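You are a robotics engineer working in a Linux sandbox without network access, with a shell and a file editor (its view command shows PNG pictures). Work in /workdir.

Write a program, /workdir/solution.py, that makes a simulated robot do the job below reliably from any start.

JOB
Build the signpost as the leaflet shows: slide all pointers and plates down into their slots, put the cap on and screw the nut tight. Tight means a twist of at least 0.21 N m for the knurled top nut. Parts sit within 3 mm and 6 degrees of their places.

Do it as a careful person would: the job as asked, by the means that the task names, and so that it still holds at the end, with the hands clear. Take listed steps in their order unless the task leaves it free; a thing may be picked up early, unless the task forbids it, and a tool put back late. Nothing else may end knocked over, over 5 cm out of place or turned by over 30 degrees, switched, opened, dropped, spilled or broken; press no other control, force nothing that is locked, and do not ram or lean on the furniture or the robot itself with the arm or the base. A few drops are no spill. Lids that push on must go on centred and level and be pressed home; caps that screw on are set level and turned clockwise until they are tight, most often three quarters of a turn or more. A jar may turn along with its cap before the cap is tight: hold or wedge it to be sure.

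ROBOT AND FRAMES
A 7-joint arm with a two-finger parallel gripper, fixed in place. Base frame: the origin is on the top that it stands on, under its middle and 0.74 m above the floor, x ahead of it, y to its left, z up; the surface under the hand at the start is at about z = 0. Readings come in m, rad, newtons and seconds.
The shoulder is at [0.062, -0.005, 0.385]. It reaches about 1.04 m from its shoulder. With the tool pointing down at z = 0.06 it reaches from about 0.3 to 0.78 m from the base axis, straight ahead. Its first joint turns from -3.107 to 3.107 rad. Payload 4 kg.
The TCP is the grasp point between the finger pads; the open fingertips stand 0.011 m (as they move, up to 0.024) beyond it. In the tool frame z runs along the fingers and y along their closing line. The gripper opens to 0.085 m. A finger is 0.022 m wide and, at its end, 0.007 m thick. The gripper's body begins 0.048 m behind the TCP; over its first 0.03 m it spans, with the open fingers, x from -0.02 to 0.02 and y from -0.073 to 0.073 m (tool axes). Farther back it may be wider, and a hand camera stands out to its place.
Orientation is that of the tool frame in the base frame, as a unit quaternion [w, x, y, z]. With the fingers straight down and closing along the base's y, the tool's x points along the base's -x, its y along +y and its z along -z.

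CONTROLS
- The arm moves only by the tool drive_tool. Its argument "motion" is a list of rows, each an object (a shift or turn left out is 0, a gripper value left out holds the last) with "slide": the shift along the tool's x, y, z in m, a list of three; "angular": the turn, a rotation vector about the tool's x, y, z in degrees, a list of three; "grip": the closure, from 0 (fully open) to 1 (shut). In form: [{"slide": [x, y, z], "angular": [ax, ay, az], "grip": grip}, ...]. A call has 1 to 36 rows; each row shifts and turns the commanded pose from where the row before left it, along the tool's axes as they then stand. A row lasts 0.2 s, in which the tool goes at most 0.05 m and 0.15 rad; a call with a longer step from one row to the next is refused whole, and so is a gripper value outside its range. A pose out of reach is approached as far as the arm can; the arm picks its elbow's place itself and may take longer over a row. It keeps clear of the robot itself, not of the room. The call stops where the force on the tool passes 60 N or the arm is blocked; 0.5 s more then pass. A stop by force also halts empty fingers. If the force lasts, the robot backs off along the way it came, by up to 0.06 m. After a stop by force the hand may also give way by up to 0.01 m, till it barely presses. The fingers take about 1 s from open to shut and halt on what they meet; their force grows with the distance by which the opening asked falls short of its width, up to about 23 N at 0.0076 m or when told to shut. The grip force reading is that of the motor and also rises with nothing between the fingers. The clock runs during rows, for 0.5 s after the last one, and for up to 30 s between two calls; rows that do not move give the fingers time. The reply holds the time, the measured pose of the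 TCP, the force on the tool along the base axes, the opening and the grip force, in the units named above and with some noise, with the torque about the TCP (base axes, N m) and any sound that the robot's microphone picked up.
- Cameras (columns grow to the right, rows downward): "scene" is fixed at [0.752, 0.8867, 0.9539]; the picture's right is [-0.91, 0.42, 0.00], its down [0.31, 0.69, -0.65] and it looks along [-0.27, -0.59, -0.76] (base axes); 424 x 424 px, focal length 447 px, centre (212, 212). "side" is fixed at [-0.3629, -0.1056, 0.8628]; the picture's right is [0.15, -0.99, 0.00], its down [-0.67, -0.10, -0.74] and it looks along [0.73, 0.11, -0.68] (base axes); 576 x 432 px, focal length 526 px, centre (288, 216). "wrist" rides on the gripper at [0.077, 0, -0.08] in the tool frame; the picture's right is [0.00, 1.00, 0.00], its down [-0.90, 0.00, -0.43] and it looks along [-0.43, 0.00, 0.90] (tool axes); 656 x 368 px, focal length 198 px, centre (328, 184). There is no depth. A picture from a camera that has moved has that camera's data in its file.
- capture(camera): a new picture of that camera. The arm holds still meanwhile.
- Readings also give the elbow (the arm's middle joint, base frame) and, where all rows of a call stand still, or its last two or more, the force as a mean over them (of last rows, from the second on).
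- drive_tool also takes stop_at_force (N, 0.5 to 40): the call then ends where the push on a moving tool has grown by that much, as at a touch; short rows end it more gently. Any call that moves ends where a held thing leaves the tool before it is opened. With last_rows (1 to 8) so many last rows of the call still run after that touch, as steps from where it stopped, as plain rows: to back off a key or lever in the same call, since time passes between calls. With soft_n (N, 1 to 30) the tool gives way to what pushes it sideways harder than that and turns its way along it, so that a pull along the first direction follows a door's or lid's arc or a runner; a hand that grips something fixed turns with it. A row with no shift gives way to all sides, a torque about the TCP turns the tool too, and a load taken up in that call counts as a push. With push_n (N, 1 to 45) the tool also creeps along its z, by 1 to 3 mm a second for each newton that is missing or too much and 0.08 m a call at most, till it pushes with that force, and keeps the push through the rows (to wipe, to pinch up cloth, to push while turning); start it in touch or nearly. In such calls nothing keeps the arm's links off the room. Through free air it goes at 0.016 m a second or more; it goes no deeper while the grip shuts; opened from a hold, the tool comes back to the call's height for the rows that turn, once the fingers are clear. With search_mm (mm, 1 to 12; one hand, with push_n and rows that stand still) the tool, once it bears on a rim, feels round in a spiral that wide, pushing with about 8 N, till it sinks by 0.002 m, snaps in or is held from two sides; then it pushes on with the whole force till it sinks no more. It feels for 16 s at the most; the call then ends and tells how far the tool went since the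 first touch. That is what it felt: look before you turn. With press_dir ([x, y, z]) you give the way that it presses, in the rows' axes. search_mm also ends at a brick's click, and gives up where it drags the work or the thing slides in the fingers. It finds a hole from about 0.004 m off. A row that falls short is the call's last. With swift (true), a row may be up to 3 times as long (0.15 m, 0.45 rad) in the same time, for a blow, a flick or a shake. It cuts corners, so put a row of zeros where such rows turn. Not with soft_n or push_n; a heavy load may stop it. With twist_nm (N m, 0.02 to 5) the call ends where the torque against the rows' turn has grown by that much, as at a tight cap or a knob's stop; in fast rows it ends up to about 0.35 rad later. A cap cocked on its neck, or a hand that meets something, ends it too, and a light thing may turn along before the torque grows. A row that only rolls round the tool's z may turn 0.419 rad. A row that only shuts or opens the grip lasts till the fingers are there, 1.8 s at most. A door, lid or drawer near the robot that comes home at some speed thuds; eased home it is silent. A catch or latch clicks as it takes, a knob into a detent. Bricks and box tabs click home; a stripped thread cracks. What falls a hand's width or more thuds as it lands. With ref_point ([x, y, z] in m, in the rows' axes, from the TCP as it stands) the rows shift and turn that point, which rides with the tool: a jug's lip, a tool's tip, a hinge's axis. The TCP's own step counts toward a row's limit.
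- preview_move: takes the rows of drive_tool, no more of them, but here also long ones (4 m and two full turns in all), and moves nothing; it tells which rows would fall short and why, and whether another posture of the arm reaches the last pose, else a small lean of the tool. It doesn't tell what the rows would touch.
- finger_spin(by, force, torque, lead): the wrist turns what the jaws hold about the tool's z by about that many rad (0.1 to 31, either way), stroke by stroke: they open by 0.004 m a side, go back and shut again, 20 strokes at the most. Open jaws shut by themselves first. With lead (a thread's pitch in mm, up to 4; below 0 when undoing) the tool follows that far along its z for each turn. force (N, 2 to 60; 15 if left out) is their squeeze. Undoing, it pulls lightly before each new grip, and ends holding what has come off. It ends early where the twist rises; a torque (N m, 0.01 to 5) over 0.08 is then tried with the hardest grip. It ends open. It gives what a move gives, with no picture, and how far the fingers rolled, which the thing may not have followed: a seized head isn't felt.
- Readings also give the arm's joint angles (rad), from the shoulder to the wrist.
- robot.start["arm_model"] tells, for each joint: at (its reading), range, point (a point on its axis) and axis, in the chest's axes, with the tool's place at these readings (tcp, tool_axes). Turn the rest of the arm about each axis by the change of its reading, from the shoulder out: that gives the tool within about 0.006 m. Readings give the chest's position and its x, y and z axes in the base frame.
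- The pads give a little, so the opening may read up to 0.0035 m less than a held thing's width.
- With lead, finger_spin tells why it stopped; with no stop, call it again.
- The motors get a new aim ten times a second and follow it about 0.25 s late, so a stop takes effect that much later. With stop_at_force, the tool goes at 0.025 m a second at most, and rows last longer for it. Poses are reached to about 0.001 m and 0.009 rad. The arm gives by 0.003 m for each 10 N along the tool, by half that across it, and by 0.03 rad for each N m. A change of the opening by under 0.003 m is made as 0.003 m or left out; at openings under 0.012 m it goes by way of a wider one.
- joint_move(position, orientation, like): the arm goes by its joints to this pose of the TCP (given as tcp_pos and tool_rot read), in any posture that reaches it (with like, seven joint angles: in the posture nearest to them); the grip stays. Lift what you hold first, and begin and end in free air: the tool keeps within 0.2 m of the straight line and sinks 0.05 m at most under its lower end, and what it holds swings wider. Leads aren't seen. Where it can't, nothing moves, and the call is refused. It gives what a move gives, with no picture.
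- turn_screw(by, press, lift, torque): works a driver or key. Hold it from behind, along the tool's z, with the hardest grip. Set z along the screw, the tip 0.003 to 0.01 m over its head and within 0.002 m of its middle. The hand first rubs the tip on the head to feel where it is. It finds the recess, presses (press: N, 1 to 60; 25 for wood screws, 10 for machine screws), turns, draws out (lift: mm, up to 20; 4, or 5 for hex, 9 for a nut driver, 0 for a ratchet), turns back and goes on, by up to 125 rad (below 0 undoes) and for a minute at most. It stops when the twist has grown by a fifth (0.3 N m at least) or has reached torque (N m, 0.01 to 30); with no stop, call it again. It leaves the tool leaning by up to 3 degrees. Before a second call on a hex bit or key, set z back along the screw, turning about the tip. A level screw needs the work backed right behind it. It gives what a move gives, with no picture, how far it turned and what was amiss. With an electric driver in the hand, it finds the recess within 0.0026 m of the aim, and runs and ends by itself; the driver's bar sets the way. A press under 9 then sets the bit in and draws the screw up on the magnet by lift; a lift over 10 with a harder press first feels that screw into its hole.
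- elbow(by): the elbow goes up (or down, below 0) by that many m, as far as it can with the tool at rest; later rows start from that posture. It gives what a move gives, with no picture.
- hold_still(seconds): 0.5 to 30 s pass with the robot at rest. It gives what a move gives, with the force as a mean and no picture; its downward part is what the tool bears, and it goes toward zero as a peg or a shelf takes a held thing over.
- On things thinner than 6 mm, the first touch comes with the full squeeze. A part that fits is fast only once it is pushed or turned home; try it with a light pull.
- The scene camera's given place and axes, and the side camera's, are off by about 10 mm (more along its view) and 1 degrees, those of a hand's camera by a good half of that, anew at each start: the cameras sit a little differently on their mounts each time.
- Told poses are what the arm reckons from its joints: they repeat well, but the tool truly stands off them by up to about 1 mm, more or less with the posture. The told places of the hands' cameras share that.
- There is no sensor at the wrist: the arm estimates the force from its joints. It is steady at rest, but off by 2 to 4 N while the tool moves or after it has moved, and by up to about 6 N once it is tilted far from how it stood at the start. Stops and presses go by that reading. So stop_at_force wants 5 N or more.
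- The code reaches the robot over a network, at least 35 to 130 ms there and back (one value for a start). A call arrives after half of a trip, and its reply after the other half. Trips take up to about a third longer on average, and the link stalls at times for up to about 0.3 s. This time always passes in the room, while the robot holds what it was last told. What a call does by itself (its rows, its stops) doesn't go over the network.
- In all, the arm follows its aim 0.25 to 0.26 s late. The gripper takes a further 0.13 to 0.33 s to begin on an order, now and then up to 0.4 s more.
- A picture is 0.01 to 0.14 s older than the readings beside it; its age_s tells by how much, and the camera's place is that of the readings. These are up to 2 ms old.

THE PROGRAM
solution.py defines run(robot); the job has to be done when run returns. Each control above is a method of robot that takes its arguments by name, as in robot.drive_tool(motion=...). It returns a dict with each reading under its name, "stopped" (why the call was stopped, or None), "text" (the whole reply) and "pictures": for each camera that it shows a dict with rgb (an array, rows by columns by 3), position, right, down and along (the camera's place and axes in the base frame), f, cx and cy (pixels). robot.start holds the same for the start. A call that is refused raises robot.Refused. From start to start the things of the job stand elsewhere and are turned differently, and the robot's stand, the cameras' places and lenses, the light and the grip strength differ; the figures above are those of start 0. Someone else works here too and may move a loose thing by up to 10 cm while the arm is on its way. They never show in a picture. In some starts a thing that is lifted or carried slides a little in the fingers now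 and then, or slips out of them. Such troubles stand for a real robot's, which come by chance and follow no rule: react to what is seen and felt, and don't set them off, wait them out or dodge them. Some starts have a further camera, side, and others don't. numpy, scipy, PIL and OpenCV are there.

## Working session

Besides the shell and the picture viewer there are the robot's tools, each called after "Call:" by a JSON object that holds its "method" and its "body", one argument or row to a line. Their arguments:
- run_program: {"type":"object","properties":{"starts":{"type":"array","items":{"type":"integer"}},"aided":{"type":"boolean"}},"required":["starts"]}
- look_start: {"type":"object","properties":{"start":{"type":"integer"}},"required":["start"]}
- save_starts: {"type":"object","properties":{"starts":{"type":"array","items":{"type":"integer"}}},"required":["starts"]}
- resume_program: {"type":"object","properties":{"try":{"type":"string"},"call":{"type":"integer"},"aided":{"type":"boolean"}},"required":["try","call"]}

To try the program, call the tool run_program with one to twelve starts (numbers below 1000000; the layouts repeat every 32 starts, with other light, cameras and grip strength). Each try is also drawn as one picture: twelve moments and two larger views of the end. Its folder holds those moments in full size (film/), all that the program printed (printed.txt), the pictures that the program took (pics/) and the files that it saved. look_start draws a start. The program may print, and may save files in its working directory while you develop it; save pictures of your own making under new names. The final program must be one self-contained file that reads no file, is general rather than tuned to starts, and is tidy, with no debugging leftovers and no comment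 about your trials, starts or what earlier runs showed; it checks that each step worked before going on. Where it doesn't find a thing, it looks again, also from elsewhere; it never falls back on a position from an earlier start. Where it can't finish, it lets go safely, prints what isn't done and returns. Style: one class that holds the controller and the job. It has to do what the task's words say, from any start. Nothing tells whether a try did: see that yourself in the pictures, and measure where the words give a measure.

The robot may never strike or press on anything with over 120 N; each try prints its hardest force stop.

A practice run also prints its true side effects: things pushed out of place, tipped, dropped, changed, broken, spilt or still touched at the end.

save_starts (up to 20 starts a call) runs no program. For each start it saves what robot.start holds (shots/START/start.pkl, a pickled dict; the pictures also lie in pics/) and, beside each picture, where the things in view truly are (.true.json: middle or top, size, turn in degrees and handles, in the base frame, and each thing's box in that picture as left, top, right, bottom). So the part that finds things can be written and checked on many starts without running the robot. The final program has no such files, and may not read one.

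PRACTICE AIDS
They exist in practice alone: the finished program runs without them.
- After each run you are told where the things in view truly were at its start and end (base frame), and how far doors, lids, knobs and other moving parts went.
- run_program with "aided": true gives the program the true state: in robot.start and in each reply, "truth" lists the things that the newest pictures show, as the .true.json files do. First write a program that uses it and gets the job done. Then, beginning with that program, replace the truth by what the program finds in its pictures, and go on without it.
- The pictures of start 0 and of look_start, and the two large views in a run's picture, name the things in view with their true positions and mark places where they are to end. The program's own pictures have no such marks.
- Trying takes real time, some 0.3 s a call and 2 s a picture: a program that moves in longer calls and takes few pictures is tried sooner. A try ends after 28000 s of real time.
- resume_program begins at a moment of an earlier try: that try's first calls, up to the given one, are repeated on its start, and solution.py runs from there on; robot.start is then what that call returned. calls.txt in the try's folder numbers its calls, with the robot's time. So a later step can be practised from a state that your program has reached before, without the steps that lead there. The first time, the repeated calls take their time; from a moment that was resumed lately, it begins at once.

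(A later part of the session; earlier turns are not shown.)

```bash
cd /workdir && cat src/a_geom.py src/b_things.py
```

```text
"""Build the signpost of the leaflet: six pointers, two plates, the cap and the nut.

The hand's camera finds the post and the parts by their colours and edges. Each part is measured from close by,
grasped, measured again between the fingers, felt into its place and then checked there. A part that lies badly is
set down and grasped anew, and one that is in the way is moved first. After a setback the step starts over.
"""
from collections import namedtuple
from contextlib import suppress
from itertools import product
from types import SimpleNamespace

import cv2
import numpy as np
from scipy.spatial import ConvexHull
from scipy.spatial.transform import Rotation

# ---------------------------------------------------------------- poses (4 x 4 matrices)

UP = np.array([0.0, 0.0, 1.0])


def shift(x=0.0, y=0.0, z=0.0):
    pose = np.eye(4)
    pose[:3, 3] = x, y, z
    return pose


def spin(vector):
    """The turn by a rotation vector (rad)."""
    pose = np.eye(4)
    pose[:3, :3] = cv2.Rodrigues(np.asarray(vector, float))[0]
    return pose


def turn(axis, degrees):
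    return spin(np.radians(degrees) * np.eye(3)['xyz'.index(axis)])


def nudge(step):
    """The pose of a small step: three shifts, then a rotation vector."""
    return shift(*step[:3]) @ spin(step[3:6])


def nudges(steps):
    poses = np.tile(np.eye(4), (len(steps), 1, 1))
    poses[:, :3, 3], poses[:, :3, :3] = steps[:, :3], Rotation.from_rotvec(steps[:, 3:]).as_matrix()
    return poses


def step_of(pose):
    return np.r_[pose[:3, 3], Rotation.from_matrix(pose[:3, :3]).as_rotvec()]


def inverse(pose):
    return np.linalg.inv(pose)


def apply(pose, points):
    return np.asarray(points, float) @ pose[:3, :3].T + pose[:3, 3]


def apply_each(poses, points):
    return points @ poses[:, :3, :3].transpose(0, 2, 1) + poses[:, None, :3, 3]


def unit(vectors):
    return vectors / np.maximum(np.linalg.norm(vectors, axis=-1, keepdims=True), 1e-12)


def frame(axes, place):
    """The pose with these three (rounded) axes at this place."""
    u, _, vt = np.linalg.svd(np.array(axes, float).T)
    pose = shift(*place)
    pose[:3, :3] = u @ vt
    return pose


def heading(pose):
    """Where the pose's x axis points, in degrees about the vertical."""
    return np.degrees(np.arctan2(pose[1, 0], pose[0, 0]))


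# ---------------------------------------------------------------- shapes (unions of convex pieces)

def prism(outline, axis, low, high):
    """An outline drawn out along an axis (0, 1, 2); all in mm. Gives its corners and edges in m."""
    rings = [np.insert(np.array(outline, float), axis, level, axis=1) / 1000 for level in (low, high)]
    edges = [(a, b) for ring in rings for a, b in zip(ring, np.roll(ring, -1, axis=0))]
    return np.vstack(rings), edges + list(zip(*rings))


def block(x0, x1, y0, y1, z0, z1):
    return prism([(x0, y0), (x1, y0), (x1, y1), (x0, y1)], 2, z0, z1)


def circle(radius, sides):
    angles = np.arange(sides) * 2 * np.pi / sides
    return radius * np.c_[np.cos(angles), np.sin(angles)]


def lathe(profile, sides=16):
    """A convex body turned about z, from (radius, z) pairs in mm."""
    return np.vstack([np.insert(circle(radius, sides), 2, z, axis=1) for radius, z in profile]) / 1000, []


def edge_points(edges, spacing, most):
    """Points along edges, with the edges' directions."""
    points, along = [np.empty((0, 3))], [np.empty((0, 3))]
    for a, b in edges:
        count = int(np.clip(np.linalg.norm(b - a) / spacing, 1, most))
        points.append(a + np.outer((np.arange(count) + 1) / (count + 1), b - a))
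        along.append(np.tile(unit(b - a), (count, 1)))
    return np.vstack(points), np.vstack(along)


def lattice(xs, ys, zs):
    return np.array([(x, y, z) for x in xs for y in ys for z in zs]) / 1000


def solid(*pieces, core=None, edges=None, spacing=0.003, most=14):
    """A shape: the corners and faces of its pieces, points on those edges that can show, and points inside."""
    hulls = [np.unique(ConvexHull(corners).equations.round(7), axis=0) for corners, _ in pieces]
    size = max(map(len, hulls))
    faces = np.array([np.vstack([h, np.tile(h[0], (size - len(h), 1))]) for h in hulls])
    points, along = edge_points(edges or [e for _, own in pieces for e in own], spacing, most)
    if edges is None:
        free = ((points @ faces[..., :3].transpose(0, 2, 1) + faces[:, None, :, 3]).max(2) < 1e-5).sum(0) < 2
        points, along = points[free], along[free]
    return SimpleNamespace(corners=[c for c, _ in pieces], faces=faces, points=points, along=along, core=core)


def blocked(shape, pose, eye, points, reach):
    """Which sight lines from the eye to the points meet the shape, within that share of their length."""
    local = inverse(pose)
    eye = apply(local, eye)
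    rate = (apply(local, points) - eye) @ shape.faces[..., :3].transpose(0, 2, 1)
    height = (shape.faces[..., :3] @ eye + shape.faces[..., 3])[:, None, :]
    at = -height / np.where(np.abs(rate) < 1e-12, 1e-12, rate)
    enter = np.where(rate <= -1e-12, at, 0).max(2)
    leave = np.where(rate > -1e-12, at, np.inf).min(2)
    return ((enter < leave) & (enter < reach)).any(0)


# ---------------------------------------------------------------- the things (sizes in mm)
# Post: z up from the table, x to its right, y to its back. Pointer and plate: the origin is the
# middle of the T's back, x leads away from the post, z is up. Cap and nut: z up from the underside.

POST_TOP = 0.227
STUD_TOP = 0.247
SLOT_AT = 0.0116                # from the post's axis to the back of a T that sits in the middle of its slot
SLOT_FLOOR = 0.050
SLOT_TURN = {'right': 0, 'left': 180, 'front': -90}


def post_shape():
    slotted = [(19, -19), (19, -2.55), (15.9, -2.55), (15.9, -7.5), (11.05, -7.5), (11.05, 7.5),
               (15.9, 7.5), (15.9, 2.55), (19, 2.55), (19, 19)]
    lines = [(slotted, degrees, POST_TOP) for degrees in SLOT_TURN.values()]
    lines += [([(19, -19), (19, 19)], 90, POST_TOP)]
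    lines += [([(48, -48), (48, 48)], degrees, 0.004) for degrees in (0, 90, 180, 270)]
    edges = []
    for line, degrees, level in lines:
        corners = apply(turn('z', degrees), [(x / 1000, y / 1000, level) for x, y in line])
        edges += list(zip(corners, corners[1:]))
    return solid(block(-19, 19, -19, 19, 0, POST_TOP * 1000), block(-26, 26, -26, 26, 0, 35),
                 lathe([(4.5, POST_TOP * 1000), (4.5, STUD_TOP * 1000)], 8), edges=edges, spacing=0.002)


POST = post_shape()
POINTER_PIECES = (block(0, 3.7, -6.85, 6.85, -27.5, 27.5),
                  prism([(3.7, -27.5), (180, -27.5), (205, 0), (180, 27.5), (3.7, 27.5)], 1, -2, 2))
POINTER = solid(*POINTER_PIECES, core=np.vstack([lattice(range(6, 176, 13), [0], (-22, -14, 14, 22)),
                                                 lattice(range(6, 200, 9), [0], [0])]))
PLATE_PIECES = (block(0, 3.7, -6.85, 6.85, -41.2, 41.2), block(3.7, 8, -2, 2, -41.2, 41.2),
                block(8, 11, -32, 32, -41.2, 41.2))
PLATE = solid(*PLATE_PIECES, core=lattice([9.5], (-28, -20, 0, 20, 28), (-16, -3, 10, 23, 33, 39)))
FINE = {'pointer': solid(*POINTER_PIECES, core=np.vstack([POINTER.core, lattice([2], (-5, 5), range(-24, 25, 6))]),
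                         spacing=0.001, most=30),
        'plate': solid(*PLATE_PIECES, core=PLATE.core, spacing=0.001, most=20)}
CAP = solid(block(-22.5, 22.5, -22.5, 22.5, 0, 16), core=lattice((-18, -8, 8, 18), (-18, -8, 8, 18), (3, 13)),
            spacing=0.0015)
CAP_MARKS = solid(block(-22.5, 22.5, -22.5, 22.5, 10, 16),      # its recess and its hole, which tell its sides apart
                  *[block(x - 1.5, x + 1.5, -22.5, 22.5, 0, 10) for x in (-21, 21)],
                  *[block(-22.5, 22.5, y - 1.5, y + 1.5, 0, 10) for y in (-21, 21)], spacing=0.0015,
                  edges=block(-19.45, 19.45, -19.45, 19.45, 0, 9.95)[1][:8] + prism(circle(5, 24), 2, 9.95, 16)[1][:48])
NUT = solid(lathe([(14.55, 0), (14.55, 18), (13.5, 20), (10.6, 22), (3, 25)], 32),
            core=lattice((-9, 0, 9), (-9, 0, 9), (8, 18)))
RACK = solid(block(-95, 95, -72, 72, 0, 12),
             *[block(x - 8, x + 8, y + side - 3.5, y + side + 3.5, 12, 28)
               for x in (-55, 55) for y in (-54, 0, 54) for side in (-6.3, 6.3)],
             core=lattice(range(-87, 88, 29), range(-65, 66, 26), [12]), spacing=0.008)
STAND = solid(block(-78, 78, -28, 28, 0, 10), block(-78, 78, -15, -7, 10, 26), block(-78, 78, 7, 15, 10, 26),
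              core=lattice(range(-72, 73, 18), (-23, -11, 11, 23), [10]))
LEAFLET = solid(prism([(-96, 0), (96, 0), (40, 265)], 0, -210, 210),
                core=np.vstack([lattice(range(-195, 196, 39), [z / 2 - 94], [z]) for z in (8, 70, 130, 200, 250)]))


def rest(middle, pose, give, headings=(0, 180)):
    """A way to lie on the table: the pose with the thing's middle over the origin, how much that may vary
    (up in mm, then about the table's x and y in degrees), and the headings to try it in."""
    return SimpleNamespace(pose=pose @ shift(*-np.array(middle) / 1000), middle=np.array(middle) / 1000,
                           sigma=np.r_[give[0] / 1000, np.radians(give[1:])], headings=headings)


# Per kind: its shape, its length and width from above (m), the heights where it shows, and its ways to lie.
Kind = namedtuple('Kind', 'shape size levels rests')
STANDING = [rest((0, 0, 0), np.eye(4), (0.1, 0.1, 0.1), (-3, 3))]
KINDS = {
    'pointer': Kind(POINTER, (0.2, 0.025), (0.012, 0.03, 0.048),
                    [rest((102, 0, 0), shift(z=0.033), (7, 1.5, 4)),
                     rest((102, 0, 0), shift(z=0.01) @ turn('x', 90), (7, 10, 5))]),
    'plate': Kind(PLATE, (0.06, 0.02), (0.01, 0.04, 0.06, 0.08),
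                  [rest((5.5, 0, 0), shift(z=0.049) @ turn('z', 90), (4, 2, 1)),
                   rest((5.5, 0, 0), shift(z=0.008) @ turn('y', -90), (4, 8, 8), range(0, 180, 30))]),
    'cap': Kind(CAP, (0.04, 0.04), (0.008, 0.016),
                [rest((0, 0, 8), shift(z=0.009), (3, 2, 2), (0, 30, 60)),
                 rest((0, 0, 8), shift(z=0.023) @ turn('x', 90), (3, 2, 2), range(0, 180, 30))]),
    'nut': Kind(NUT, (0.025, 0.025), (0.012,),
                [rest((0, 0, 12), shift(z=0.013), (3, 0.1, 0.1), [0]),
                 rest((0, 0, 12), shift(z=0.015) @ turn('x', 90), (3, 0.1, 0.1), range(0, 360, 45)),
                 rest((0, 0, 12), shift(z=0.013) @ turn('x', 180), (3, 0.1, 0.1), [0])]),
    'rack': Kind(RACK, (0.19, 0.144), (0.012,), STANDING),
    'stand': Kind(STAND, (0.156, 0.056), (0.01, 0.02), STANDING),
    'leaflet': Kind(LEAFLET, (0.42, 0.17), (0.06, 0.12), STANDING)}
# Poses, from a part's own, in which it looks much the same: a pointer's two ends, a plate's two sides.
ALIKE = {'pointer': [shift(0.102 + x) @ turn('z', end) @ shift(-0.102)
                     for end in (0, 180) for x in (-0.024, -0.012, 0, 0.012, 0.024)],
         'plate': [np.eye(4)] + [shift(x) @ turn('z', 180) @ shift(-x) for x in (0.0055, 0.0095)]}
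COLOUR_OF = {'snowflake plate': 'orange', 'house name plate': 'white', 'post cap': 'black', 'knurled top nut': 'yellow',
             'leaflet': 'white', 'first rack': 'walnut', 'second rack': 'walnut', 'plate stand': 'walnut'}
BENCH = np.array([0.65, 0.44])  # half the table's size; the post stands in its middle
ROBOT = solid(block(-105, 120, -145, 225, 60, 103), block(-85, -15, 145, 215, 0, 900), block(5, 115, -55, 55, 0, 440),
              lathe([(110, 0), (110, 60)]))
POST_FOOT = solid(block(-50, 50, -50, 50, 0, 8))
BENCH_TOP = solid(block(-650, 650, -440, 440, -1, 0))
ROLLING_SPACE = solid(block(-650, 650, -440, 460, -1, 25))      # the nut may roll right up to the wall


def kind_of(name):
    return name.split()[-1]


def shape_of(name):
    return KINDS[kind_of(name)].shape


def rest_of(name):
    """The thing's usual way to lie."""
    return KINDS[kind_of(name)].rests[0]


def colour_of(name):
    return COLOUR_OF.get(name, name.split()[0])


def turned_over(name, pose):
    middle = rest_of(name).middle
    return pose @ shift(*middle) @ turn('x', 180) @ shift(*-middle)


def middle_of(name, pose):
    return apply(pose, rest_of(name).middle)


# ---------------------------------------------------------------- the hand (tool frame)

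def fingertip(opening):
    """How far the fingertips stand beyond the TCP."""
    return 0.024 - 0.057 + np.sqrt(0.057 ** 2 - (opening / 2 - 0.006) ** 2)


def hand_balls(opening):
    """The hand as balls (x, y, z, radius); the first PAD_BALLS of them are the finger pads."""
    gap, tip, share = opening / 2, fingertip(opening), opening / 0.085
    pads = [(x, gap + r, tip - back, r) for x in (-0.008, 0, 0.008)
            for back, r in ((0.0035, 0.0035), (0.011, 0.006), (0.02, 0.006), (0.03, 0.006))]
    root, knee = np.array([gap + 0.008, tip - 0.044]), np.array([gap + 0.023, tip - 0.049])
    outer, inner = np.array([0.054 + 0.008 * share, -0.065 - 0.023 * share]), np.array([0.013, -0.078])
    links = [(x, *(a + (b - a) * s), 0.009) for a, b in ((knee, outer), (root, inner))
             for s in np.linspace(0, 1, 5) for x in (-0.009, 0.009)]
    side = np.array(pads + links + [(0, 0.02, -0.069, 0.021), (0, 0.024, -0.087, 0.02), (0.058, 0.028, -0.149, 0.022)])
    both = np.stack([side, side * [1, -1, 1, 1]], 1).reshape(-1, 4)
    return np.vstack([both, [(0, 0, -0.068, 0.021), (0, 0, -0.115, 0.041), (0, 0, -0.15, 0.042),
                             (-0.04, 0, -0.097, 0.02), (0.078, 0, -0.097, 0.02), (0.052, 0, -0.111, 0.011),
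                             (0.058, 0, -0.149, 0.022)]])


PAD_BALLS = 24


def finger_outlines(opening):
    """Convex point sets that cover the fingers and the palm, as the hand's camera sees them."""
    gap, tip = opening / 2, fingertip(opening)
    pad = [(x, y, z) for x in (-0.012, 0.012) for y in (gap - 0.001, gap + 0.014) for z in (tip + 0.001, tip - 0.04)]
    links = [(x, y, z) for x in (-0.02, 0.02) for y, z in ((gap - 0.001, tip - 0.039), (gap + 0.033, tip - 0.04),
                                                         (0.075, -0.08), (0, -0.08))]
    palm = [(x, y, z) for x in (-0.022, 0.022) for y in (0, 0.03) for z in (-0.046, -0.08)]
    return [np.array(part) * [1, side, 1] for part in (pad, links, palm) for side in (1, -1)]


def ball_grid(xs, ys, zs, radius):
    return np.insert(lattice(xs, ys, zs), 3, radius / 1000, axis=1)


# Boxes (mm) that hold each kind of thing, and balls that stand for it while it is carried.
BULK = {'post': [((-19, -19, 0), (19, 19, 227)), ((-4, -4, 227), (4, 4, 247)), ((-48, -48, 0), (48, 48, 12)),
                 ((-27, -27, 0), (27, 27, 36))],
        'pointer': [((0, -7, -27.5), (4, 7, 27.5)), ((4, -2, -27.5), (190, 2, 27.5)), ((190, -2, -15), (205, 2, 15))],
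        'plate': [((0, -7, -41.2), (8, 7, 41.2)), ((8, -32, -41.2), (11, 32, 41.2))],
        'cap': [((-22.5, -22.5, 0), (22.5, 22.5, 16))],
        'nut': [((-14, -14, 0), (14, 14, 25))],
        'rack': [((-95, -72, 0), (95, 72, 12))] + [((x - 9, y - 10, 12), (x + 9, y + 10, 28))
                                                   for x in (-55, 55) for y in (-54, 0, 54)],
        'stand': [((-78, -28, 0), (78, 28, 10)), ((-78, -15, 10), (78, 15, 26))],
        'leaflet': [((-220, z / 2 - 106, z), (220, 100, z + 68)) for z in (0, 68, 136, 204)]}
BALLS = {'pointer': np.vstack([ball_grid(range(4, 181, 16), [0], (-23.5, 0, 23.5), 4), ball_grid([201], [0], [0], 4)]),
         'plate': ball_grid([7], range(-28, 29, 14), (-37, -12, 12, 37), 4),
         'cap': ball_grid((-15, 0, 15), (-15, 0, 15), [8], 8),
         'nut': ball_grid([0], [0], [13], 13)}


# ---------------------------------------------------------------- the leaflet's steps

WORDS = {'green pointer': 'Village  30 min', 'brown pointer': 'Old Mill  20 min', 'red pointer': 'North Ridge  2 h',
         'pink pointer': 'Winter Trail  1 h', 'blue pointer': 'High Pass  3 h', 'yellow pointer': 'Lake Valley  45 min'}

STEPS = {'green pointer': ('right', 0), 'brown pointer': ('left', 0), 'red pointer': ('right', 1),
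         'pink pointer': ('left', 1), 'blue pointer': ('right', 2), 'yellow pointer': ('left', 2),
         'snowflake plate': ('front', 0), 'house name plate': ('front', 1), 'post cap': None, 'knurled top nut': None}
SURVEY_ORDER = ['leaflet', 'green pointer', 'red pointer', 'pink pointer', 'blue pointer', 'yellow pointer',
                'snowflake plate', 'house name plate', 'plate stand', 'brown pointer', 'post cap', 'knurled top nut',
                'first rack', 'second rack']
UNDERSIDE = {'pointer': -0.0275, 'plate': -0.0412, 'cap': 0, 'nut': 0}
PRESS_AT = {'pointer': lattice((24, 34, 45, 60), [0], [27.5]), 'plate': lattice((9.5, 14), (-28, 28), [41.2]),
            'cap': lattice((-18, 18), (-18, 18), [16])}
CAP_SEAT = 0.217
NUT_SEAT = 0.233
NUT_START = 0.2405              # the nut's underside where its thread first takes
PITCH = 0.00125
TWIST = 0.26                    # N m, with a margin over the 0.21 that count as tight


def seat_of(name):
    """Where a part belongs, in the post's frame."""
    kind = kind_of(name)
    if STEPS[name] is None:
        return shift(z=CAP_SEAT if kind == 'cap' else NUT_SEAT)
    side, level = STEPS[name]
    return turn('z', SLOT_TURN[side]) @ shift(SLOT_AT, 0, SLOT_FLOOR - (2 * level + 1) * UNDERSIDE[kind])


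def rise_of(name):
    """How far above its seat a part first meets the post."""
    top = {'cap': STUD_TOP - 0.010, 'nut': STUD_TOP}.get(kind_of(name), POST_TOP)
    return top - seat_of(name)[2, 3] - UNDERSIDE[kind_of(name)]


# ---------------------------------------------------------------- ways to hold the parts

def holds_of(kind):
    """Per hold: the tool's pose in the part's frame, the width held, the opening beforehand, a cost, how far the
    hand may stay higher for the table's sake, how the shutting fingers tip the part, and whether it suits the post."""
    rows = []

    def add(pose, width, gape, cost, spare=0.0, tip=0, fits=False):
        tipped = shift(z=UNDERSIDE[kind]) @ turn('x', tip) @ shift(z=-UNDERSIDE[kind])
        for flip in (0, 180):
            rows.append((pose @ turn('z', flip), width / 1000, gape / 1000, cost, spare / 1000, tipped,
                         fits and (flip == 0 or kind in ('cap', 'nut'))))

    def at(x, z, lean):
        return shift(x / 1000, 0, z / 1000) @ turn('y', 180 + lean)

    def low_corner(width, lean):
        return 1000 * fingertip(width / 1000) * np.cos(np.radians(lean)) + 11 * abs(np.sin(np.radians(lean)))

    if kind == 'pointer':                       # by its faces, by the T's sides or by its long edges
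        for x, lean in product((32, 42, 55, 72, 90, 125, 160), range(-70, 71, 10)):
            for z in (19, 25):
                add(at(x, z, lean), 4, 26, abs(lean) / 200 + (z - 19) / 15 + max(0, x - 100) / 200, fits=x <= 90)
            if x in (42, 90, 160) and lean > 20:
                add(turn('x', 180) @ at(x, 19, lean), 4, 26, 1)
            for tip in (-36, -26, -14, 14, 26, 36) if x in (32, 90, 160) else ():
                add(at(x, 25, lean), 4, min(20 + 1.8 * abs(tip), 85), 3 + abs(tip) / 10 + (lean / 30) ** 2, tip=tip)
        for lean, deep in product(np.arange(-80, -29, 10), (6, 13)):
            add(at(2, 16, lean) @ shift(z=-deep / 1000), 13.7, 34, 2.5 + deep / 20)
        for side, x, lean, under in product((90, -90), range(35, 176, 20), range(-45, 46, 15), (4, 8)):
            add(turn('x', side) @ at(x, low_corner(55, lean) - under, lean), 55, 70,
                1 + abs(x - 95) / 60 + abs(lean) / 45 - under / 15, spare=under - 1.5)
    elif kind == 'plate':                       # standing by its sides; lying by its sides or by the T's
        for lean, x, z in product(range(-90, 91, 10), (9.5, 15), (26, 33)):
            add(at(x, z, lean), 64, 76, abs(lean) / 200 + (x - 9.5) / 20 + (z - 26) / 20, fits=-30 < lean < 80)
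        for lean, z in product((40, 50, 60, 75, 90), (0, 20)):
            add(at(1.5 + low_corner(64, 90 - lean), z, lean), 64, 76, 1, spare=3, fits=lean < 70 and z > 0)
            add(at(7 - low_corner(14, 90 - lean), z, -lean), 14, 36, 1, spare=1)
            add(turn('x', 180) @ at(1.5 + low_corner(64, 90 - lean), z, lean), 64, 76, 1, spare=3)
    else:                                       # from above, whichever way up; steep leans for the far parts
        width, height, sides = (45, 0.016, (0, 90)) if kind == 'cap' else (30, 0.025, range(0, 180, 15))
        slants = [(lean, 3) for lean in range(-30, 31, 15)] + list(product(range(40, 66, 5), (3, 8)))
        for side, (lean, up) in product(sides, slants + [(-lean, up) for lean, up in slants[5:]]):
            x = (7 if kind == 'cap' else 20 - (up - 3)) * np.sin(np.radians(lean))
            pose, cost = turn('z', side) @ at(x, low_corner(width, lean) + up, lean), abs(lean) / 45 + (up - 3) / 10
            add(pose, width, width + 17, cost, fits=up == 3 and (kind == 'cap' or lean == 0))
            add(shift(z=height) @ turn('x', 180) @ shift(z=0.002 * (kind == 'nut')) @ pose, width, width + 17, cost)
        for side in range(0, 360, 15) if kind == 'nut' else ():         # on its side, by its rim or by its ends
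            up = shift(z=0.0125) @ turn('z', side) @ turn('y', 90)
            add(up @ at(3.5, low_corner(30, 0) - 9, 0), 30, 47, 1)
            add(up @ turn('z', 90) @ at(0, low_corner(25, 0) - 6, 0), 25, 42, 1.5)
    return Holds(*map(np.array, zip(*rows)))


Holds = namedtuple('Holds', 'grip width gape cost spare tipped fits')
HOLDS = {kind: holds_of(kind) for kind in UNDERSIDE}

# What may become of a held part: it stays as it was grasped, it slides, or it pivots too. Each case has the spread of
# its step in the tool frame, and says how much better the pictures must match it to be believed.
SLIPS = [(np.array([x, 0.0005, z, 0.005, pivot, 0.005]), doubt)
         for x, z, pivot, doubt in ((0.001, 0.001, 0.014, 0), (0.004, 0.015, 0.02, 0.04), (0.005, 0.012, 0.2, 0.08))]

# How a part can be set down on its own, and what that costs.
STANCES = {'pointer': [(shift(-0.1, 0, 0.0275), 0), (turn('y', -90), 2.5)]
           + [(shift(-0.1, 0, 0.007) @ turn('x', side), 6) for side in (90, -90)],
           'plate': [(shift(z=0.0412) @ turn('y', 1.5), 0), (turn('y', -90), 6)],
           **{kind: [(np.eye(4), 0)] + [(shift(z=half) @ turn(axis, side), 6) for axis in 'xy' for side in (90, -90)]
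              for kind, half in (('cap', 0.0225), ('nut', 0.015))}}
```

```bash
cd /workdir && cat src/c_vision.py | head -420
```

```text
# ---------------------------------------------------------------- pictures

def make_view(picture):
    """A picture with its camera, and masks of the pixels that count and of those that may show the table."""
    rgb = picture['rgb'].astype(np.float32)
    pose = frame([picture['right'], picture['down'], picture['along']], picture['position'])
    return SimpleNamespace(rgb=rgb, pose=pose, focal=picture['f'], tool=None,
                           centre=np.array([picture['cx'] - 0.5, picture['cy'] - 0.5]),
                           clear=np.ones(rgb.shape[:2], np.float32), table=1, maps={})


def project(view, points):
    local = apply(inverse(view.pose), points)
    depth = local[..., 2:]
    return np.where(depth > 0.005, local[..., :2] / np.maximum(depth, 0.005) * view.focal + view.centre, -1e4)


def lookup(image, pixels):
    """The image's values at these pixels, zero outside it."""
    flat = pixels.reshape(-1, 2).astype(np.float32)
    padded = np.resize(flat, (len(flat) // 1024 + 1, 1024, 2))
    values = cv2.remap(image, padded, None, cv2.INTER_LINEAR)
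    return values.reshape(-1, *image.shape[2:])[:len(flat)].reshape(*pixels.shape[:-1], *image.shape[2:])


def paint(mask, view, point_sets, value):
    """Fill the outlines of convex point sets into a mask."""
    for points in point_sets:
        depth = apply(inverse(view.pose), points)[:, 2] - 0.01
        ahead, behind = points[depth > 0], points[depth <= 0]
        share = depth[depth > 0, None] / (depth[depth > 0, None] - depth[depth <= 0])
        cuts = ahead[:, None] + share[..., None] * (behind - ahead[:, None])
        if len(ahead):
            pixels = project(view, np.vstack([ahead, cuts.reshape(-1, 3)]))
            cv2.fillConvexPoly(mask, cv2.convexHull(np.round(pixels * 16).astype(np.int32)), value, shift=4)
    return mask


def tints(view):
    """Per pixel: redness, blueness and brightness (log ratios), measured against the table's wood."""
    if 'tints' not in view.maps:
        level = np.log(view.rgb + 8)
        red, green, blue = level.transpose(2, 0, 1)
        wood = level[(red > green + 0.1) & (green > blue + 0.15) & (view.clear * view.table > 0)]
        wood = wood if len(wood) > 500 else level.reshape(-1, 3)
        red, green, blue = (level - np.median(wood[wood[:, 1] >= np.median(wood[:, 1])], axis=0)).transpose(2, 0, 1)
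        view.maps['tints'] = np.dstack([red - green, blue - green, green])
    return view.maps['tints']


def ramp(value, low, high):
    return np.clip((value - low) / (high - low), 0, 1)


# Colours, as tests on a pixel's redness r, blueness b and brightness v.
COLOURS = {
    'green': lambda r, b, v: ramp(r + 0.4 * b, -0.15, -0.3) * ramp(b, 0.3, 0.15) * ramp(r, -0.1, -0.22),
    'blue': lambda r, b, v: ramp(b - r, 0.55, 0.85) * ramp(b, 0.35, 0.5) * ramp(r, 0.05, -0.1),
    'pink': lambda r, b, v: ramp(r, 0.08, 0.25) * ramp(b - 0.25 * r, 0.15, 0.3),
    'red': lambda r, b, v: ramp(r + 0.5 * b, 0.2, 0.38) * ramp(b - 0.25 * r, 0.22, 0.1) * ramp(b, -0.5, -0.35),
    'yellow': lambda r, b, v: ramp(b, -0.25, -0.5) * ramp(r + 0.3 * b, 0.08, -0.02) * ramp(r, -0.25, -0.15),
    'orange': lambda r, b, v: (ramp(b - 0.35 * ramp(v, -0.7, 0), -0.22, -0.45) * ramp(r + 0.25 * b, 0.1, 0.2)
                               * ramp(r + 0.5 * b, 0.5, 0.35)),
    'brown': lambda r, b, v: (ramp(r, -0.05, 0.03) * ramp(b, -0.5, -0.35) * ramp(r + 0.5 * b, 0.32, 0.22)
                              * ramp(v - r, -0.4, -1.1)),
    'black': lambda r, b, v: ramp(v, -0.3, -0.55) * ramp(b - r, 0.15, 0.35) * ramp(b, 0.52, 0.42) * ramp(b, 0.05, 0.15),
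    'white': lambda r, b, v: ramp(v, -0.75, -0.45) * ramp(b - r, 0.1, 0.25) * ramp(b - r, 0.8, 0.65) * ramp(r, 0.1, 0),
    'walnut': lambda r, b, v: ramp(r + 0.6 * b - 0.15 * v, 0.04, 0.17) * ramp(np.hypot(r - 0.1, b), 0.3, 0.2),
    'dark': lambda r, b, v: ramp(v, -0.2, -0.5) * ramp(b - r, 0.4, 0.6) * ramp(b - r, 1.25, 1.05),
    'grey': lambda r, b, v: ramp(v, -0.7, -0.4) * ramp(b - r, 0.2, 0.4)}


def shade(view, name):
    """How much each pixel looks like this colour, 0 to 1."""
    if name not in view.maps:
        like = COLOURS[name](*tints(view).transpose(2, 0, 1))
        if name == 'brown':                     # brown wood is all around, but only the pointer bears letters
            like = 0.5 * like + 2 * brown_lettering(view)
        view.maps[name] = (like * view.clear).astype(np.float32)
    return view.maps[name]


def brown_lettering(view):
    """How much each pixel looks like white print on a dark, warm ground."""
    red, blue, bright = cv2.GaussianBlur(tints(view), (0, 0), 0.7).transpose(2, 0, 1)
    disc = cv2.getStructuringElement(cv2.MORPH_ELLIPSE, (13, 13))
    paler, brighter = (cv2.morphologyEx(level, cv2.MORPH_TOPHAT, disc) for level in (blue - red, bright))
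    ground = cv2.morphologyEx(red, cv2.MORPH_CLOSE, disc)
    return (ramp(paler, 0.1, 0.3) * ramp(brighter, 0.15, 0.4) * ramp(bright - brighter, -0.35, -0.55)
            * ramp(ground, 0, 0.06) * ramp(ground, 0.45, 0.35) * ramp(blue - red, -0.15, 0.05))


def slopes(view):
    """The colour gradient's structure tensor (xx, xy, yy), squashed so that every clear edge counts alike."""
    if 'slopes' not in view.maps:
        smooth = cv2.GaussianBlur(np.sqrt(view.rgb), (0, 0), 1.0)
        dx, dy = (cv2.Sobel(smooth, -1, *order, scale=1 / 8) for order in ((1, 0), (0, 1)))
        tensor = np.dstack([(dx * dx).sum(2), (dx * dy).sum(2), (dy * dy).sum(2)])
        view.maps['slopes'] = tensor / (tensor[..., :1] + tensor[..., 2:] + 0.3) * view.clear[..., None]
    return view.maps['slopes']


def seen_edges(view, shape, pose, screens=()):
    """The shape's edge points that this view shows: in its own frame, as pixels, and the edges' normals."""
    eye = view.pose[:3, 3]
    if not len(shape.points):                   # a round shape has no edges but its outline
        pixels = project(view, apply(pose, shape.corners[0]))
        ring = cv2.convexHull(pixels.astype(np.float32), returnPoints=False).ravel()
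        ring = np.r_[ring, ring[0]]
        run = np.r_[0, np.linalg.norm(np.diff(pixels[ring], axis=0), axis=1).cumsum()]
        own = np.array([np.interp(np.arange(48) / 48 * run[-1], run, values) for values in shape.corners[0][ring].T]).T
        pixels = project(view, apply(pose, own))
        normals = unit(np.roll(pixels, 1, axis=0) - np.roll(pixels, -1, axis=0))[:, ::-1] * [1, -1]
        shown = lookup(view.clear, pixels) > 0.99
        return own[shown], pixels[shown], normals[shown]
    points = apply(pose, shape.points)
    pixels = project(view, points)
    along = project(view, points + shape.along @ pose[:3, :3].T * 1e-3) - pixels
    scale = view.focal * 1e-3 / np.linalg.norm(points - eye, axis=1)
    shown = (lookup(view.clear, pixels) > 0.99) & (np.linalg.norm(along, axis=1) > 0.1 * scale)
    for other, place in [(shape, pose), *screens]:
        shown &= ~blocked(other, place, eye, points, 0.997)
    return shape.points[shown], pixels[shown], unit(along[shown])[:, ::-1] * [1, -1]


def on_edge(view, pixels, normals):
    """How clearly the picture has an edge with these normals at these pixels (1 at best)."""
    tensor, (nx, ny) = lookup(slopes(view), pixels), normals.T
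    across = tensor[..., 0] * nx * nx + 2 * tensor[..., 1] * nx * ny + tensor[..., 2] * ny * ny
    return 1.5 * across - 0.5 * (tensor[..., 0] + tensor[..., 2])


def edge_match(view, shape, pose, poses, screens=()):
    """For poses near the given one: the share of the shape's edges that lie on edges of the picture."""
    own, _, normals = seen_edges(view, shape, pose, screens)
    if len(own) < 8:
        return np.zeros(len(poses))
    return on_edge(view, project(view, apply_each(poses, own)), normals).mean(1)


def explained(view, shape, pose):
    """How much of the picture's edges the shape accounts for at this pose, and in how many places it should."""
    _, pixels, normals = seen_edges(view, shape, pose)
    if not len(pixels):
        return 0, 1
    single = np.unique((pixels / 2).round(), axis=0, return_index=True)[1]
    return (on_edge(view, pixels[single], normals[single]) - 0.25).sum(), len(single)


def profiles(image, pixels, normals, offsets):
    """The image along each normal, smoothed a little along the edge."""
    sideways = normals[:, None, None, ::-1] * [1, -1] * np.array([-0.8, 0, 0.8])[:, None]
    return lookup(image, pixels[:, None, None] + normals[:, None, None] * offsets[:, None, None] + sideways).mean(2)


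def peak(strength, offsets, span):
    """Per row, the offset and the height of the strongest peak, with near ones preferred."""
    inner = strength[:, 1:-1]
    crest = (inner >= strength[:, :-2]) & (inner >= strength[:, 2:])
    best = (inner * crest * np.exp(-0.5 * (offsets[1:-1] / span) ** 2)).argmax(1) + 1
    before, at, after = (strength[np.arange(len(best)), best + k] for k in (-1, 0, 1))
    part = np.clip(0.5 * (before - after) / np.minimum(before - 2 * at + after, -1e-6), -1, 1)
    return offsets[best] + part * (offsets[1] - offsets[0]), at * crest.any(1)


def sharp_edges(view, shape, pose, span, screens=()):
    """Pair the shape's edge points with the picture's edges within span pixels: points, pixels, normals, weights."""
    own, pixels, normals = seen_edges(view, shape, pose, screens)
    offsets = np.arange(-span - 1, span + 1.01, 0.25)
    colours = profiles(view.rgb, pixels, normals, offsets)
    found, height = peak(np.linalg.norm(colours[:, 6:] - colours[:, :-6], axis=2), offsets[3:-3], span)
    return own, pixels + normals * found[:, None], normals, ramp(height, 5, 30)


def misfit(view, pose, pairs):
    """The distances in pixels between the shape's edges at this pose and the edges they were paired with."""
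    own, pixels, normals, _ = pairs
    return ((project(view, apply(pose, own)) - pixels) * normals).sum(1)


def adjust(errors, start, sigma, scale):
    """A few robust Gauss-Newton steps. errors(x) gives distances and their weights; x is held near 0 by sigma."""
    x = np.array(start, float)
    for _ in range(3):
        error, weight = errors(x)
        rates = np.array([(errors(x + 1e-6 * e)[0] - error) / 1e-6 for e in np.eye(len(x))])
        weight = weight / (1 + (error / scale) ** 2) ** 2 / (3 * scale) ** 2
        x -= np.linalg.solve((rates * weight) @ rates.T + np.diag(sigma ** -2.0),
                             rates @ (weight * error) + x / sigma ** 2)
    return x


def fit(shape, pose, views, sigma, spans, pair=sharp_edges, about=None, start=np.zeros(6)):
    """Move the shape onto its edges in the views. sigma says how far it may shift and turn in the frame 'about'."""
    about = pose if about is None else about
    rest = inverse(about) @ pose
    sigma, step = np.maximum(sigma, 1e-6), start
    for span in spans:
        pairs = [pair(view, shape, about @ nudge(step) @ rest, span) for view in views]
        weights = np.concatenate([p[3] for p in pairs])

        def errors(x):
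            moved = about @ nudge(x) @ rest
            return np.concatenate([misfit(v, moved, p) for v, p in zip(views, pairs)]), weights
        step = adjust(errors, step, sigma, 0.4 * span)
    return about @ nudge(step) @ rest


def grid_of(*ranges):
    """All combinations of values, from (half width, step) pairs."""
    axes = [np.arange(-round(half / step), round(half / step) + 1) * step for half, step in ranges]
    return np.stack(np.meshgrid(*axes, indexing='ij'), -1).reshape(-1, len(axes))


def post_in(view, guess, reach, headings):
    """The post's pose as this one view has it, and how well it matches."""
    best = (-1, guess)
    pixel = (view.pose[2, 3] - POST_TOP) / view.focal
    offsets = grid_of((reach, pixel), (reach, pixel))
    for degrees in headings:
        pose = guess @ turn('z', degrees)
        poses = np.tile(pose, (len(offsets), 1, 1))
        poses[:, :2, 3] += offsets
        match = edge_match(view, POST, pose, poses)
        best = max(best, (match.max(), poses[match.argmax()]), key=lambda b: b[0])
    return best[1], best[0]


def post_sites(views):
    """Places on the table that look like the post's dark foot under its bright top, best first."""
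    cell = 0.005
    ground = np.dstack(np.meshgrid(np.arange(-0.2, 0.85, cell), np.arange(-0.85, 0.85, cell)))
    radius = np.hypot(*np.meshgrid(*[np.arange(-20, 21) * cell] * 2))

    def ring(view, name, level, low, high):
        kernel = ((radius >= low) & (radius < high)).astype(np.float32)
        plan = lookup(shade(view, name), project(view, np.insert(ground, 2, level, axis=2)))
        return cv2.filter2D(plan, -1, kernel / kernel.sum())

    total = 0
    for view in views:
        foot = ring(view, 'dark', 0.008, 0.02, 0.05) - 1.5 * ring(view, 'dark', 0.008, 0.07, 0.09)
        top = ring(view, 'grey', POST_TOP, 0, 0.018) - ring(view, 'grey', POST_TOP, 0.03, 0.05)
        votes = np.clip(foot, 0, 1) * (0.3 + np.clip(cv2.dilate(top, np.ones((3, 3))), 0, 1))
        total = total + votes * 0.3 + cv2.dilate(votes, np.ones((9, 9))) ** 2
    total[np.linalg.norm(ground, axis=2) < 0.18] = 0
    sites = []
    for _ in range(4):
        cell_at = np.unravel_index(total.argmax(), total.shape)
        sites.append((ground[cell_at], total[cell_at]))
        total[np.linalg.norm(ground - ground[cell_at], axis=2) < 0.1] = 0
    return sites


def calibrate(views, mount, post, rough):
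    """From views all round the post: the camera's true pose on the hand, the post's, and how well they match.
    rough says that neither is known well enough yet to pair the post's edges with those of the pictures."""
    x, sigma = np.zeros(9), np.array([0.008, 0.008, 0.012, 0.01, 0.01, 0.01, 0.02, 0.02, 0.1])

    def post_at(x):
        for view in views:
            view.pose = view.tool @ mount @ nudge(x[:6])
        return post @ nudge([x[6], x[7], 0, 0, 0, x[8]])

    if rough:
        ways = [[post_in(view, post @ turn('z', side), 0.014, (-4, -2, 0, 2, 4)) for view in views]
                for side in (0, 90, 180, 270)]
        alone = [pose for pose, _ in max(ways, key=lambda way: sum(match for _, match in way))]
        post, top = alone[0], POST.points[POST.points[:, 2] > 0.1][::4]
        marks = [project(view, apply(pose, top)) for view, pose in zip(views, alone)]

        def mark_errors(x):
            points = apply(post_at(x), top)
            error = np.concatenate([(project(view, points) - mark).ravel() for view, mark in zip(views, marks)])
            return error, np.ones(len(error))
        for scale in (20, 5, 2):
            x = adjust(mark_errors, x, sigma, scale)
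    for span in (3, 3, 2, 1.5, 1.2, 1.2):
        pairs = [sharp_edges(view, POST, post_at(x), span) for view in views]
        weights = np.concatenate([p[3] for p in pairs])
        x = adjust(lambda x: (np.concatenate([misfit(view, post_at(x), p) for view, p in zip(views, pairs)]), weights),
                   x, sigma, 0.4 * span)
    pose = post_at(x)
    return mount @ nudge(x[:6]), pose, np.mean([edge_match(view, POST, pose, pose[None])[0] for view in views])


def surround(view, shape, pose):
    """Points, in the shape's frame, that this view shows just outside its outline."""
    own, _, normals = seen_edges(view, shape, pose)
    points, eye = apply(pose, own), view.pose[:3, 3]
    width = 0.002 + 2 * np.linalg.norm(points - eye, axis=1, keepdims=True) / view.focal
    both = np.vstack([points + side * width * (normals @ view.pose[:3, :2].T) for side in (1, -1)])
    return apply(inverse(pose), both[~blocked(shape, pose, eye, both, np.inf)])


def shown_size(view, shape, pose):
    """How large the view shows the shape: the root of its unhidden area in pixels."""
    pixels = project(view, apply(pose, shape.core))
    share = lookup(view.clear, pixels).mean()
    if share < 0.3 or np.abs(pixels).max() > 3000:
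        return 0
    area = cv2.contourArea(cv2.convexHull(pixels.astype(np.float32)))
    return share * np.sqrt(area + 0.5 * np.ptp(pixels, axis=0).max())


def best_views(views, shape, pose, count):
    sizes = [shown_size(view, shape, pose) for view in views]
    return [views[k] for k in np.argsort(sizes)[::-1][:count] if sizes[k] > 0]


def contrast(views, shape, colour, pose, poses):
    """For poses near the given one: how much more the shape has of the colour than its surround."""
    sums = np.zeros((2, 2, len(poses)))
    for view in views:
        weight = np.sqrt(shown_size(view, shape, pose))
        for side, points in enumerate((shape.core, surround(view, shape, pose))):
            if len(points):
                pixels = project(view, apply_each(poses, points))
                sums[side] += [weight * lookup(image, pixels).mean(1) for image in (shade(view, colour), view.clear)]
    inside, outside = sums[:, 0] / (sums[:, 1] + 0.3)
    return inside - outside


def likeness(views, shape, colour, pose):
    """How well the views show the shape at this pose, by its colour and by its edges (about 1 at best)."""
    if not views:
        return 0
    edges = np.average([edge_match(view, shape, pose, pose[None])[0] for view in views],
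                       weights=[shown_size(view, shape, pose) + 1e-6 for view in views])
    return 0.5 * (contrast(views, shape, colour, pose, pose[None])[0] + edges)


def climb(score, about, own, sigma, chance):
    """The step for which the pose about @ step @ own scores best, from ever narrower random steps."""
    mean, spread = np.zeros(6), np.array(sigma, float)
    for _ in range(8):
        steps = mean + spread * chance.normal(size=(150, 6))
        steps[0] = mean
        value = score(about @ nudge(mean) @ own, about @ nudges(steps) @ own) - 0.004 * ((steps / sigma) ** 2).sum(1)
        best = steps[np.argsort(value)[-15:]]
        mean, spread = best.mean(0), 0.7 * np.sqrt(((best - mean) ** 2).mean(0)) + 0.15 * spread
    return mean


def between_fingers(views, mount, name, grasped):
    """A held part's pose in the tool frame, given that in which it was grasped, and how well it matches. Between the
    pads it can only slide and pivot in their plane. The hand has moved between the views, so most of them share no
    edges but the part's."""
    kind = kind_of(name)
    shape, pads = FINE.get(kind, KINDS[kind].shape), shift(z=0.008)
    views = [SimpleNamespace(**{**vars(view), 'pose': mount}) for view in views]
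    tensors = np.array([slopes(view) for view in views])
    median = (tensors[..., :1] + tensors[..., 2:]).argsort(0)[(len(views) - 1) // 2]
    steady = SimpleNamespace(**{**vars(views[0]), 'maps': {'slopes': np.take_along_axis(tensors, median[None], 0)[0]}})
    own, sight = inverse(pads) @ grasped, unit((grasped[:3, 3] - mount[:3, 3]) * [1, 0, 1])
    band = grid_of((0.008, 0.0004)) * np.r_[np.cross([0, 1, 0], sight), 0, 0, 0]
    pivots = np.radians(np.r_[-26:0:2, -1, 0, 1, 2:27:2]) if kind != 'nut' else [0]
    cells = np.array([(0, 0, z, 0, pivot, 0) for z in np.arange(-0.006, 0.028, 0.003) for pivot in pivots])
    merits = np.concatenate([edge_match(steady, shape, pads @ nudge(cell) @ own, pads @ nudges(cell + band) @ own)
                             for cell in cells])
    steps, size, finds = (cells[:, None] + band).reshape(-1, 6), explained(steady, shape, grasped)[1], []
    for sigma, doubt in SLIPS if kind != 'nut' else SLIPS[:2]:
        left = merits - 0.01 * ((steps / sigma) ** 2).sum(1)
        for _ in range(4):
            start = steps[left.argmax()]
            left[(np.abs(steps - start) < [0.002, 1, 0.004, 1, 0.04, 1]).all(1)] = -np.inf
            pose = fit(shape, grasped, views, sigma, (1.5, 1.2, 1.2), about=pads, start=start)
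            unlikely = doubt + 0.01 * ((step_of(inverse(pads) @ pose @ inverse(own)) / sigma) ** 2).sum()
            finds.append((0.25 + explained(steady, shape, pose)[0] / size - unlikely, pose))
    return best_of(finds)


def sites(views, name, post, count):
    """Places and headings on the table where the views show the thing's colour in about its size, best first."""
    _, (length, width), levels, _ = KINDS[kind_of(name)]
    cell = 0.005
    ground = np.dstack(np.meshgrid(*[np.arange(-half, half, cell) for half in BENCH]))
    found = seen = 0
    for view in views:
        for level in levels:
            if level not in view.maps:
                view.maps[level] = project(view, apply(post, np.insert(ground, 2, level, axis=2))).astype(np.float32)
            found = found + lookup(shade(view, colour_of(name)), view.maps[level])
            seen = seen + lookup(view.clear, view.maps[level])
    plan = found / (seen + 0.5)
    reach = int((np.hypot(length, width) / 2 + 0.03) / cell)
    x, y = np.meshgrid(*[np.arange(-reach, reach + 1) * cell] * 2)
    headings, votes = range(-20, 30, 10) if name == 'leaflet' else range(-90, 90, 10), []     # it faces the front
    for angle in np.radians(headings):
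        out = np.maximum(np.abs(x * np.cos(angle) + y * np.sin(angle)) - length / 2,
                         np.abs(y * np.cos(angle) - x * np.sin(angle)) - width / 2)
        inner, outer = out < 0, (out > 0.012) & (out < 0.03)
        votes.append(cv2.filter2D(plan, -1, inner / inner.sum() - outer / outer.sum(), borderType=cv2.BORDER_CONSTANT))
    votes, found = np.array(votes), []
    for _ in range(count):
        k, row, column = np.unravel_index(votes.argmax(), votes.shape)
        if votes[k, row, column] < max(0.03, 0.25 * found[0][1] if found else 0):
            break
        found.append((post @ shift(*ground[row, column]) @ turn('z', headings[k]), votes[k, row, column]))
        votes[:, np.linalg.norm(ground - ground[row, column], axis=2) < 0.25 * length + 0.02] = 0
    return [site for site, _ in found]


def hole_shown(views, pose):
    """How clearly the views that face the nut's underside show a dark hole in it, each from -1 to 1."""
    marks, total = apply(pose, np.vstack([np.zeros(3), lathe([(7.5, 0)], 8)[0]])), 0
    for view in views:
        facing = -unit(apply(inverse(pose), view.pose[:3, 3]))[2]
        middle, *ring = lookup(tints(view), project(view, marks))[:, 2]
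        total += ramp(facing, 0.2, 0.5) * np.clip(4 * (min(ring) - middle), -1, 1)
    return total


def polish(views, name, pose):
    """The thing's pose on the edges near this pose, and its likeness there."""
    shape, _, _, rests = KINDS[kind_of(name)]
    near = best_views(views, shape, pose, 5)
    if not near:
```

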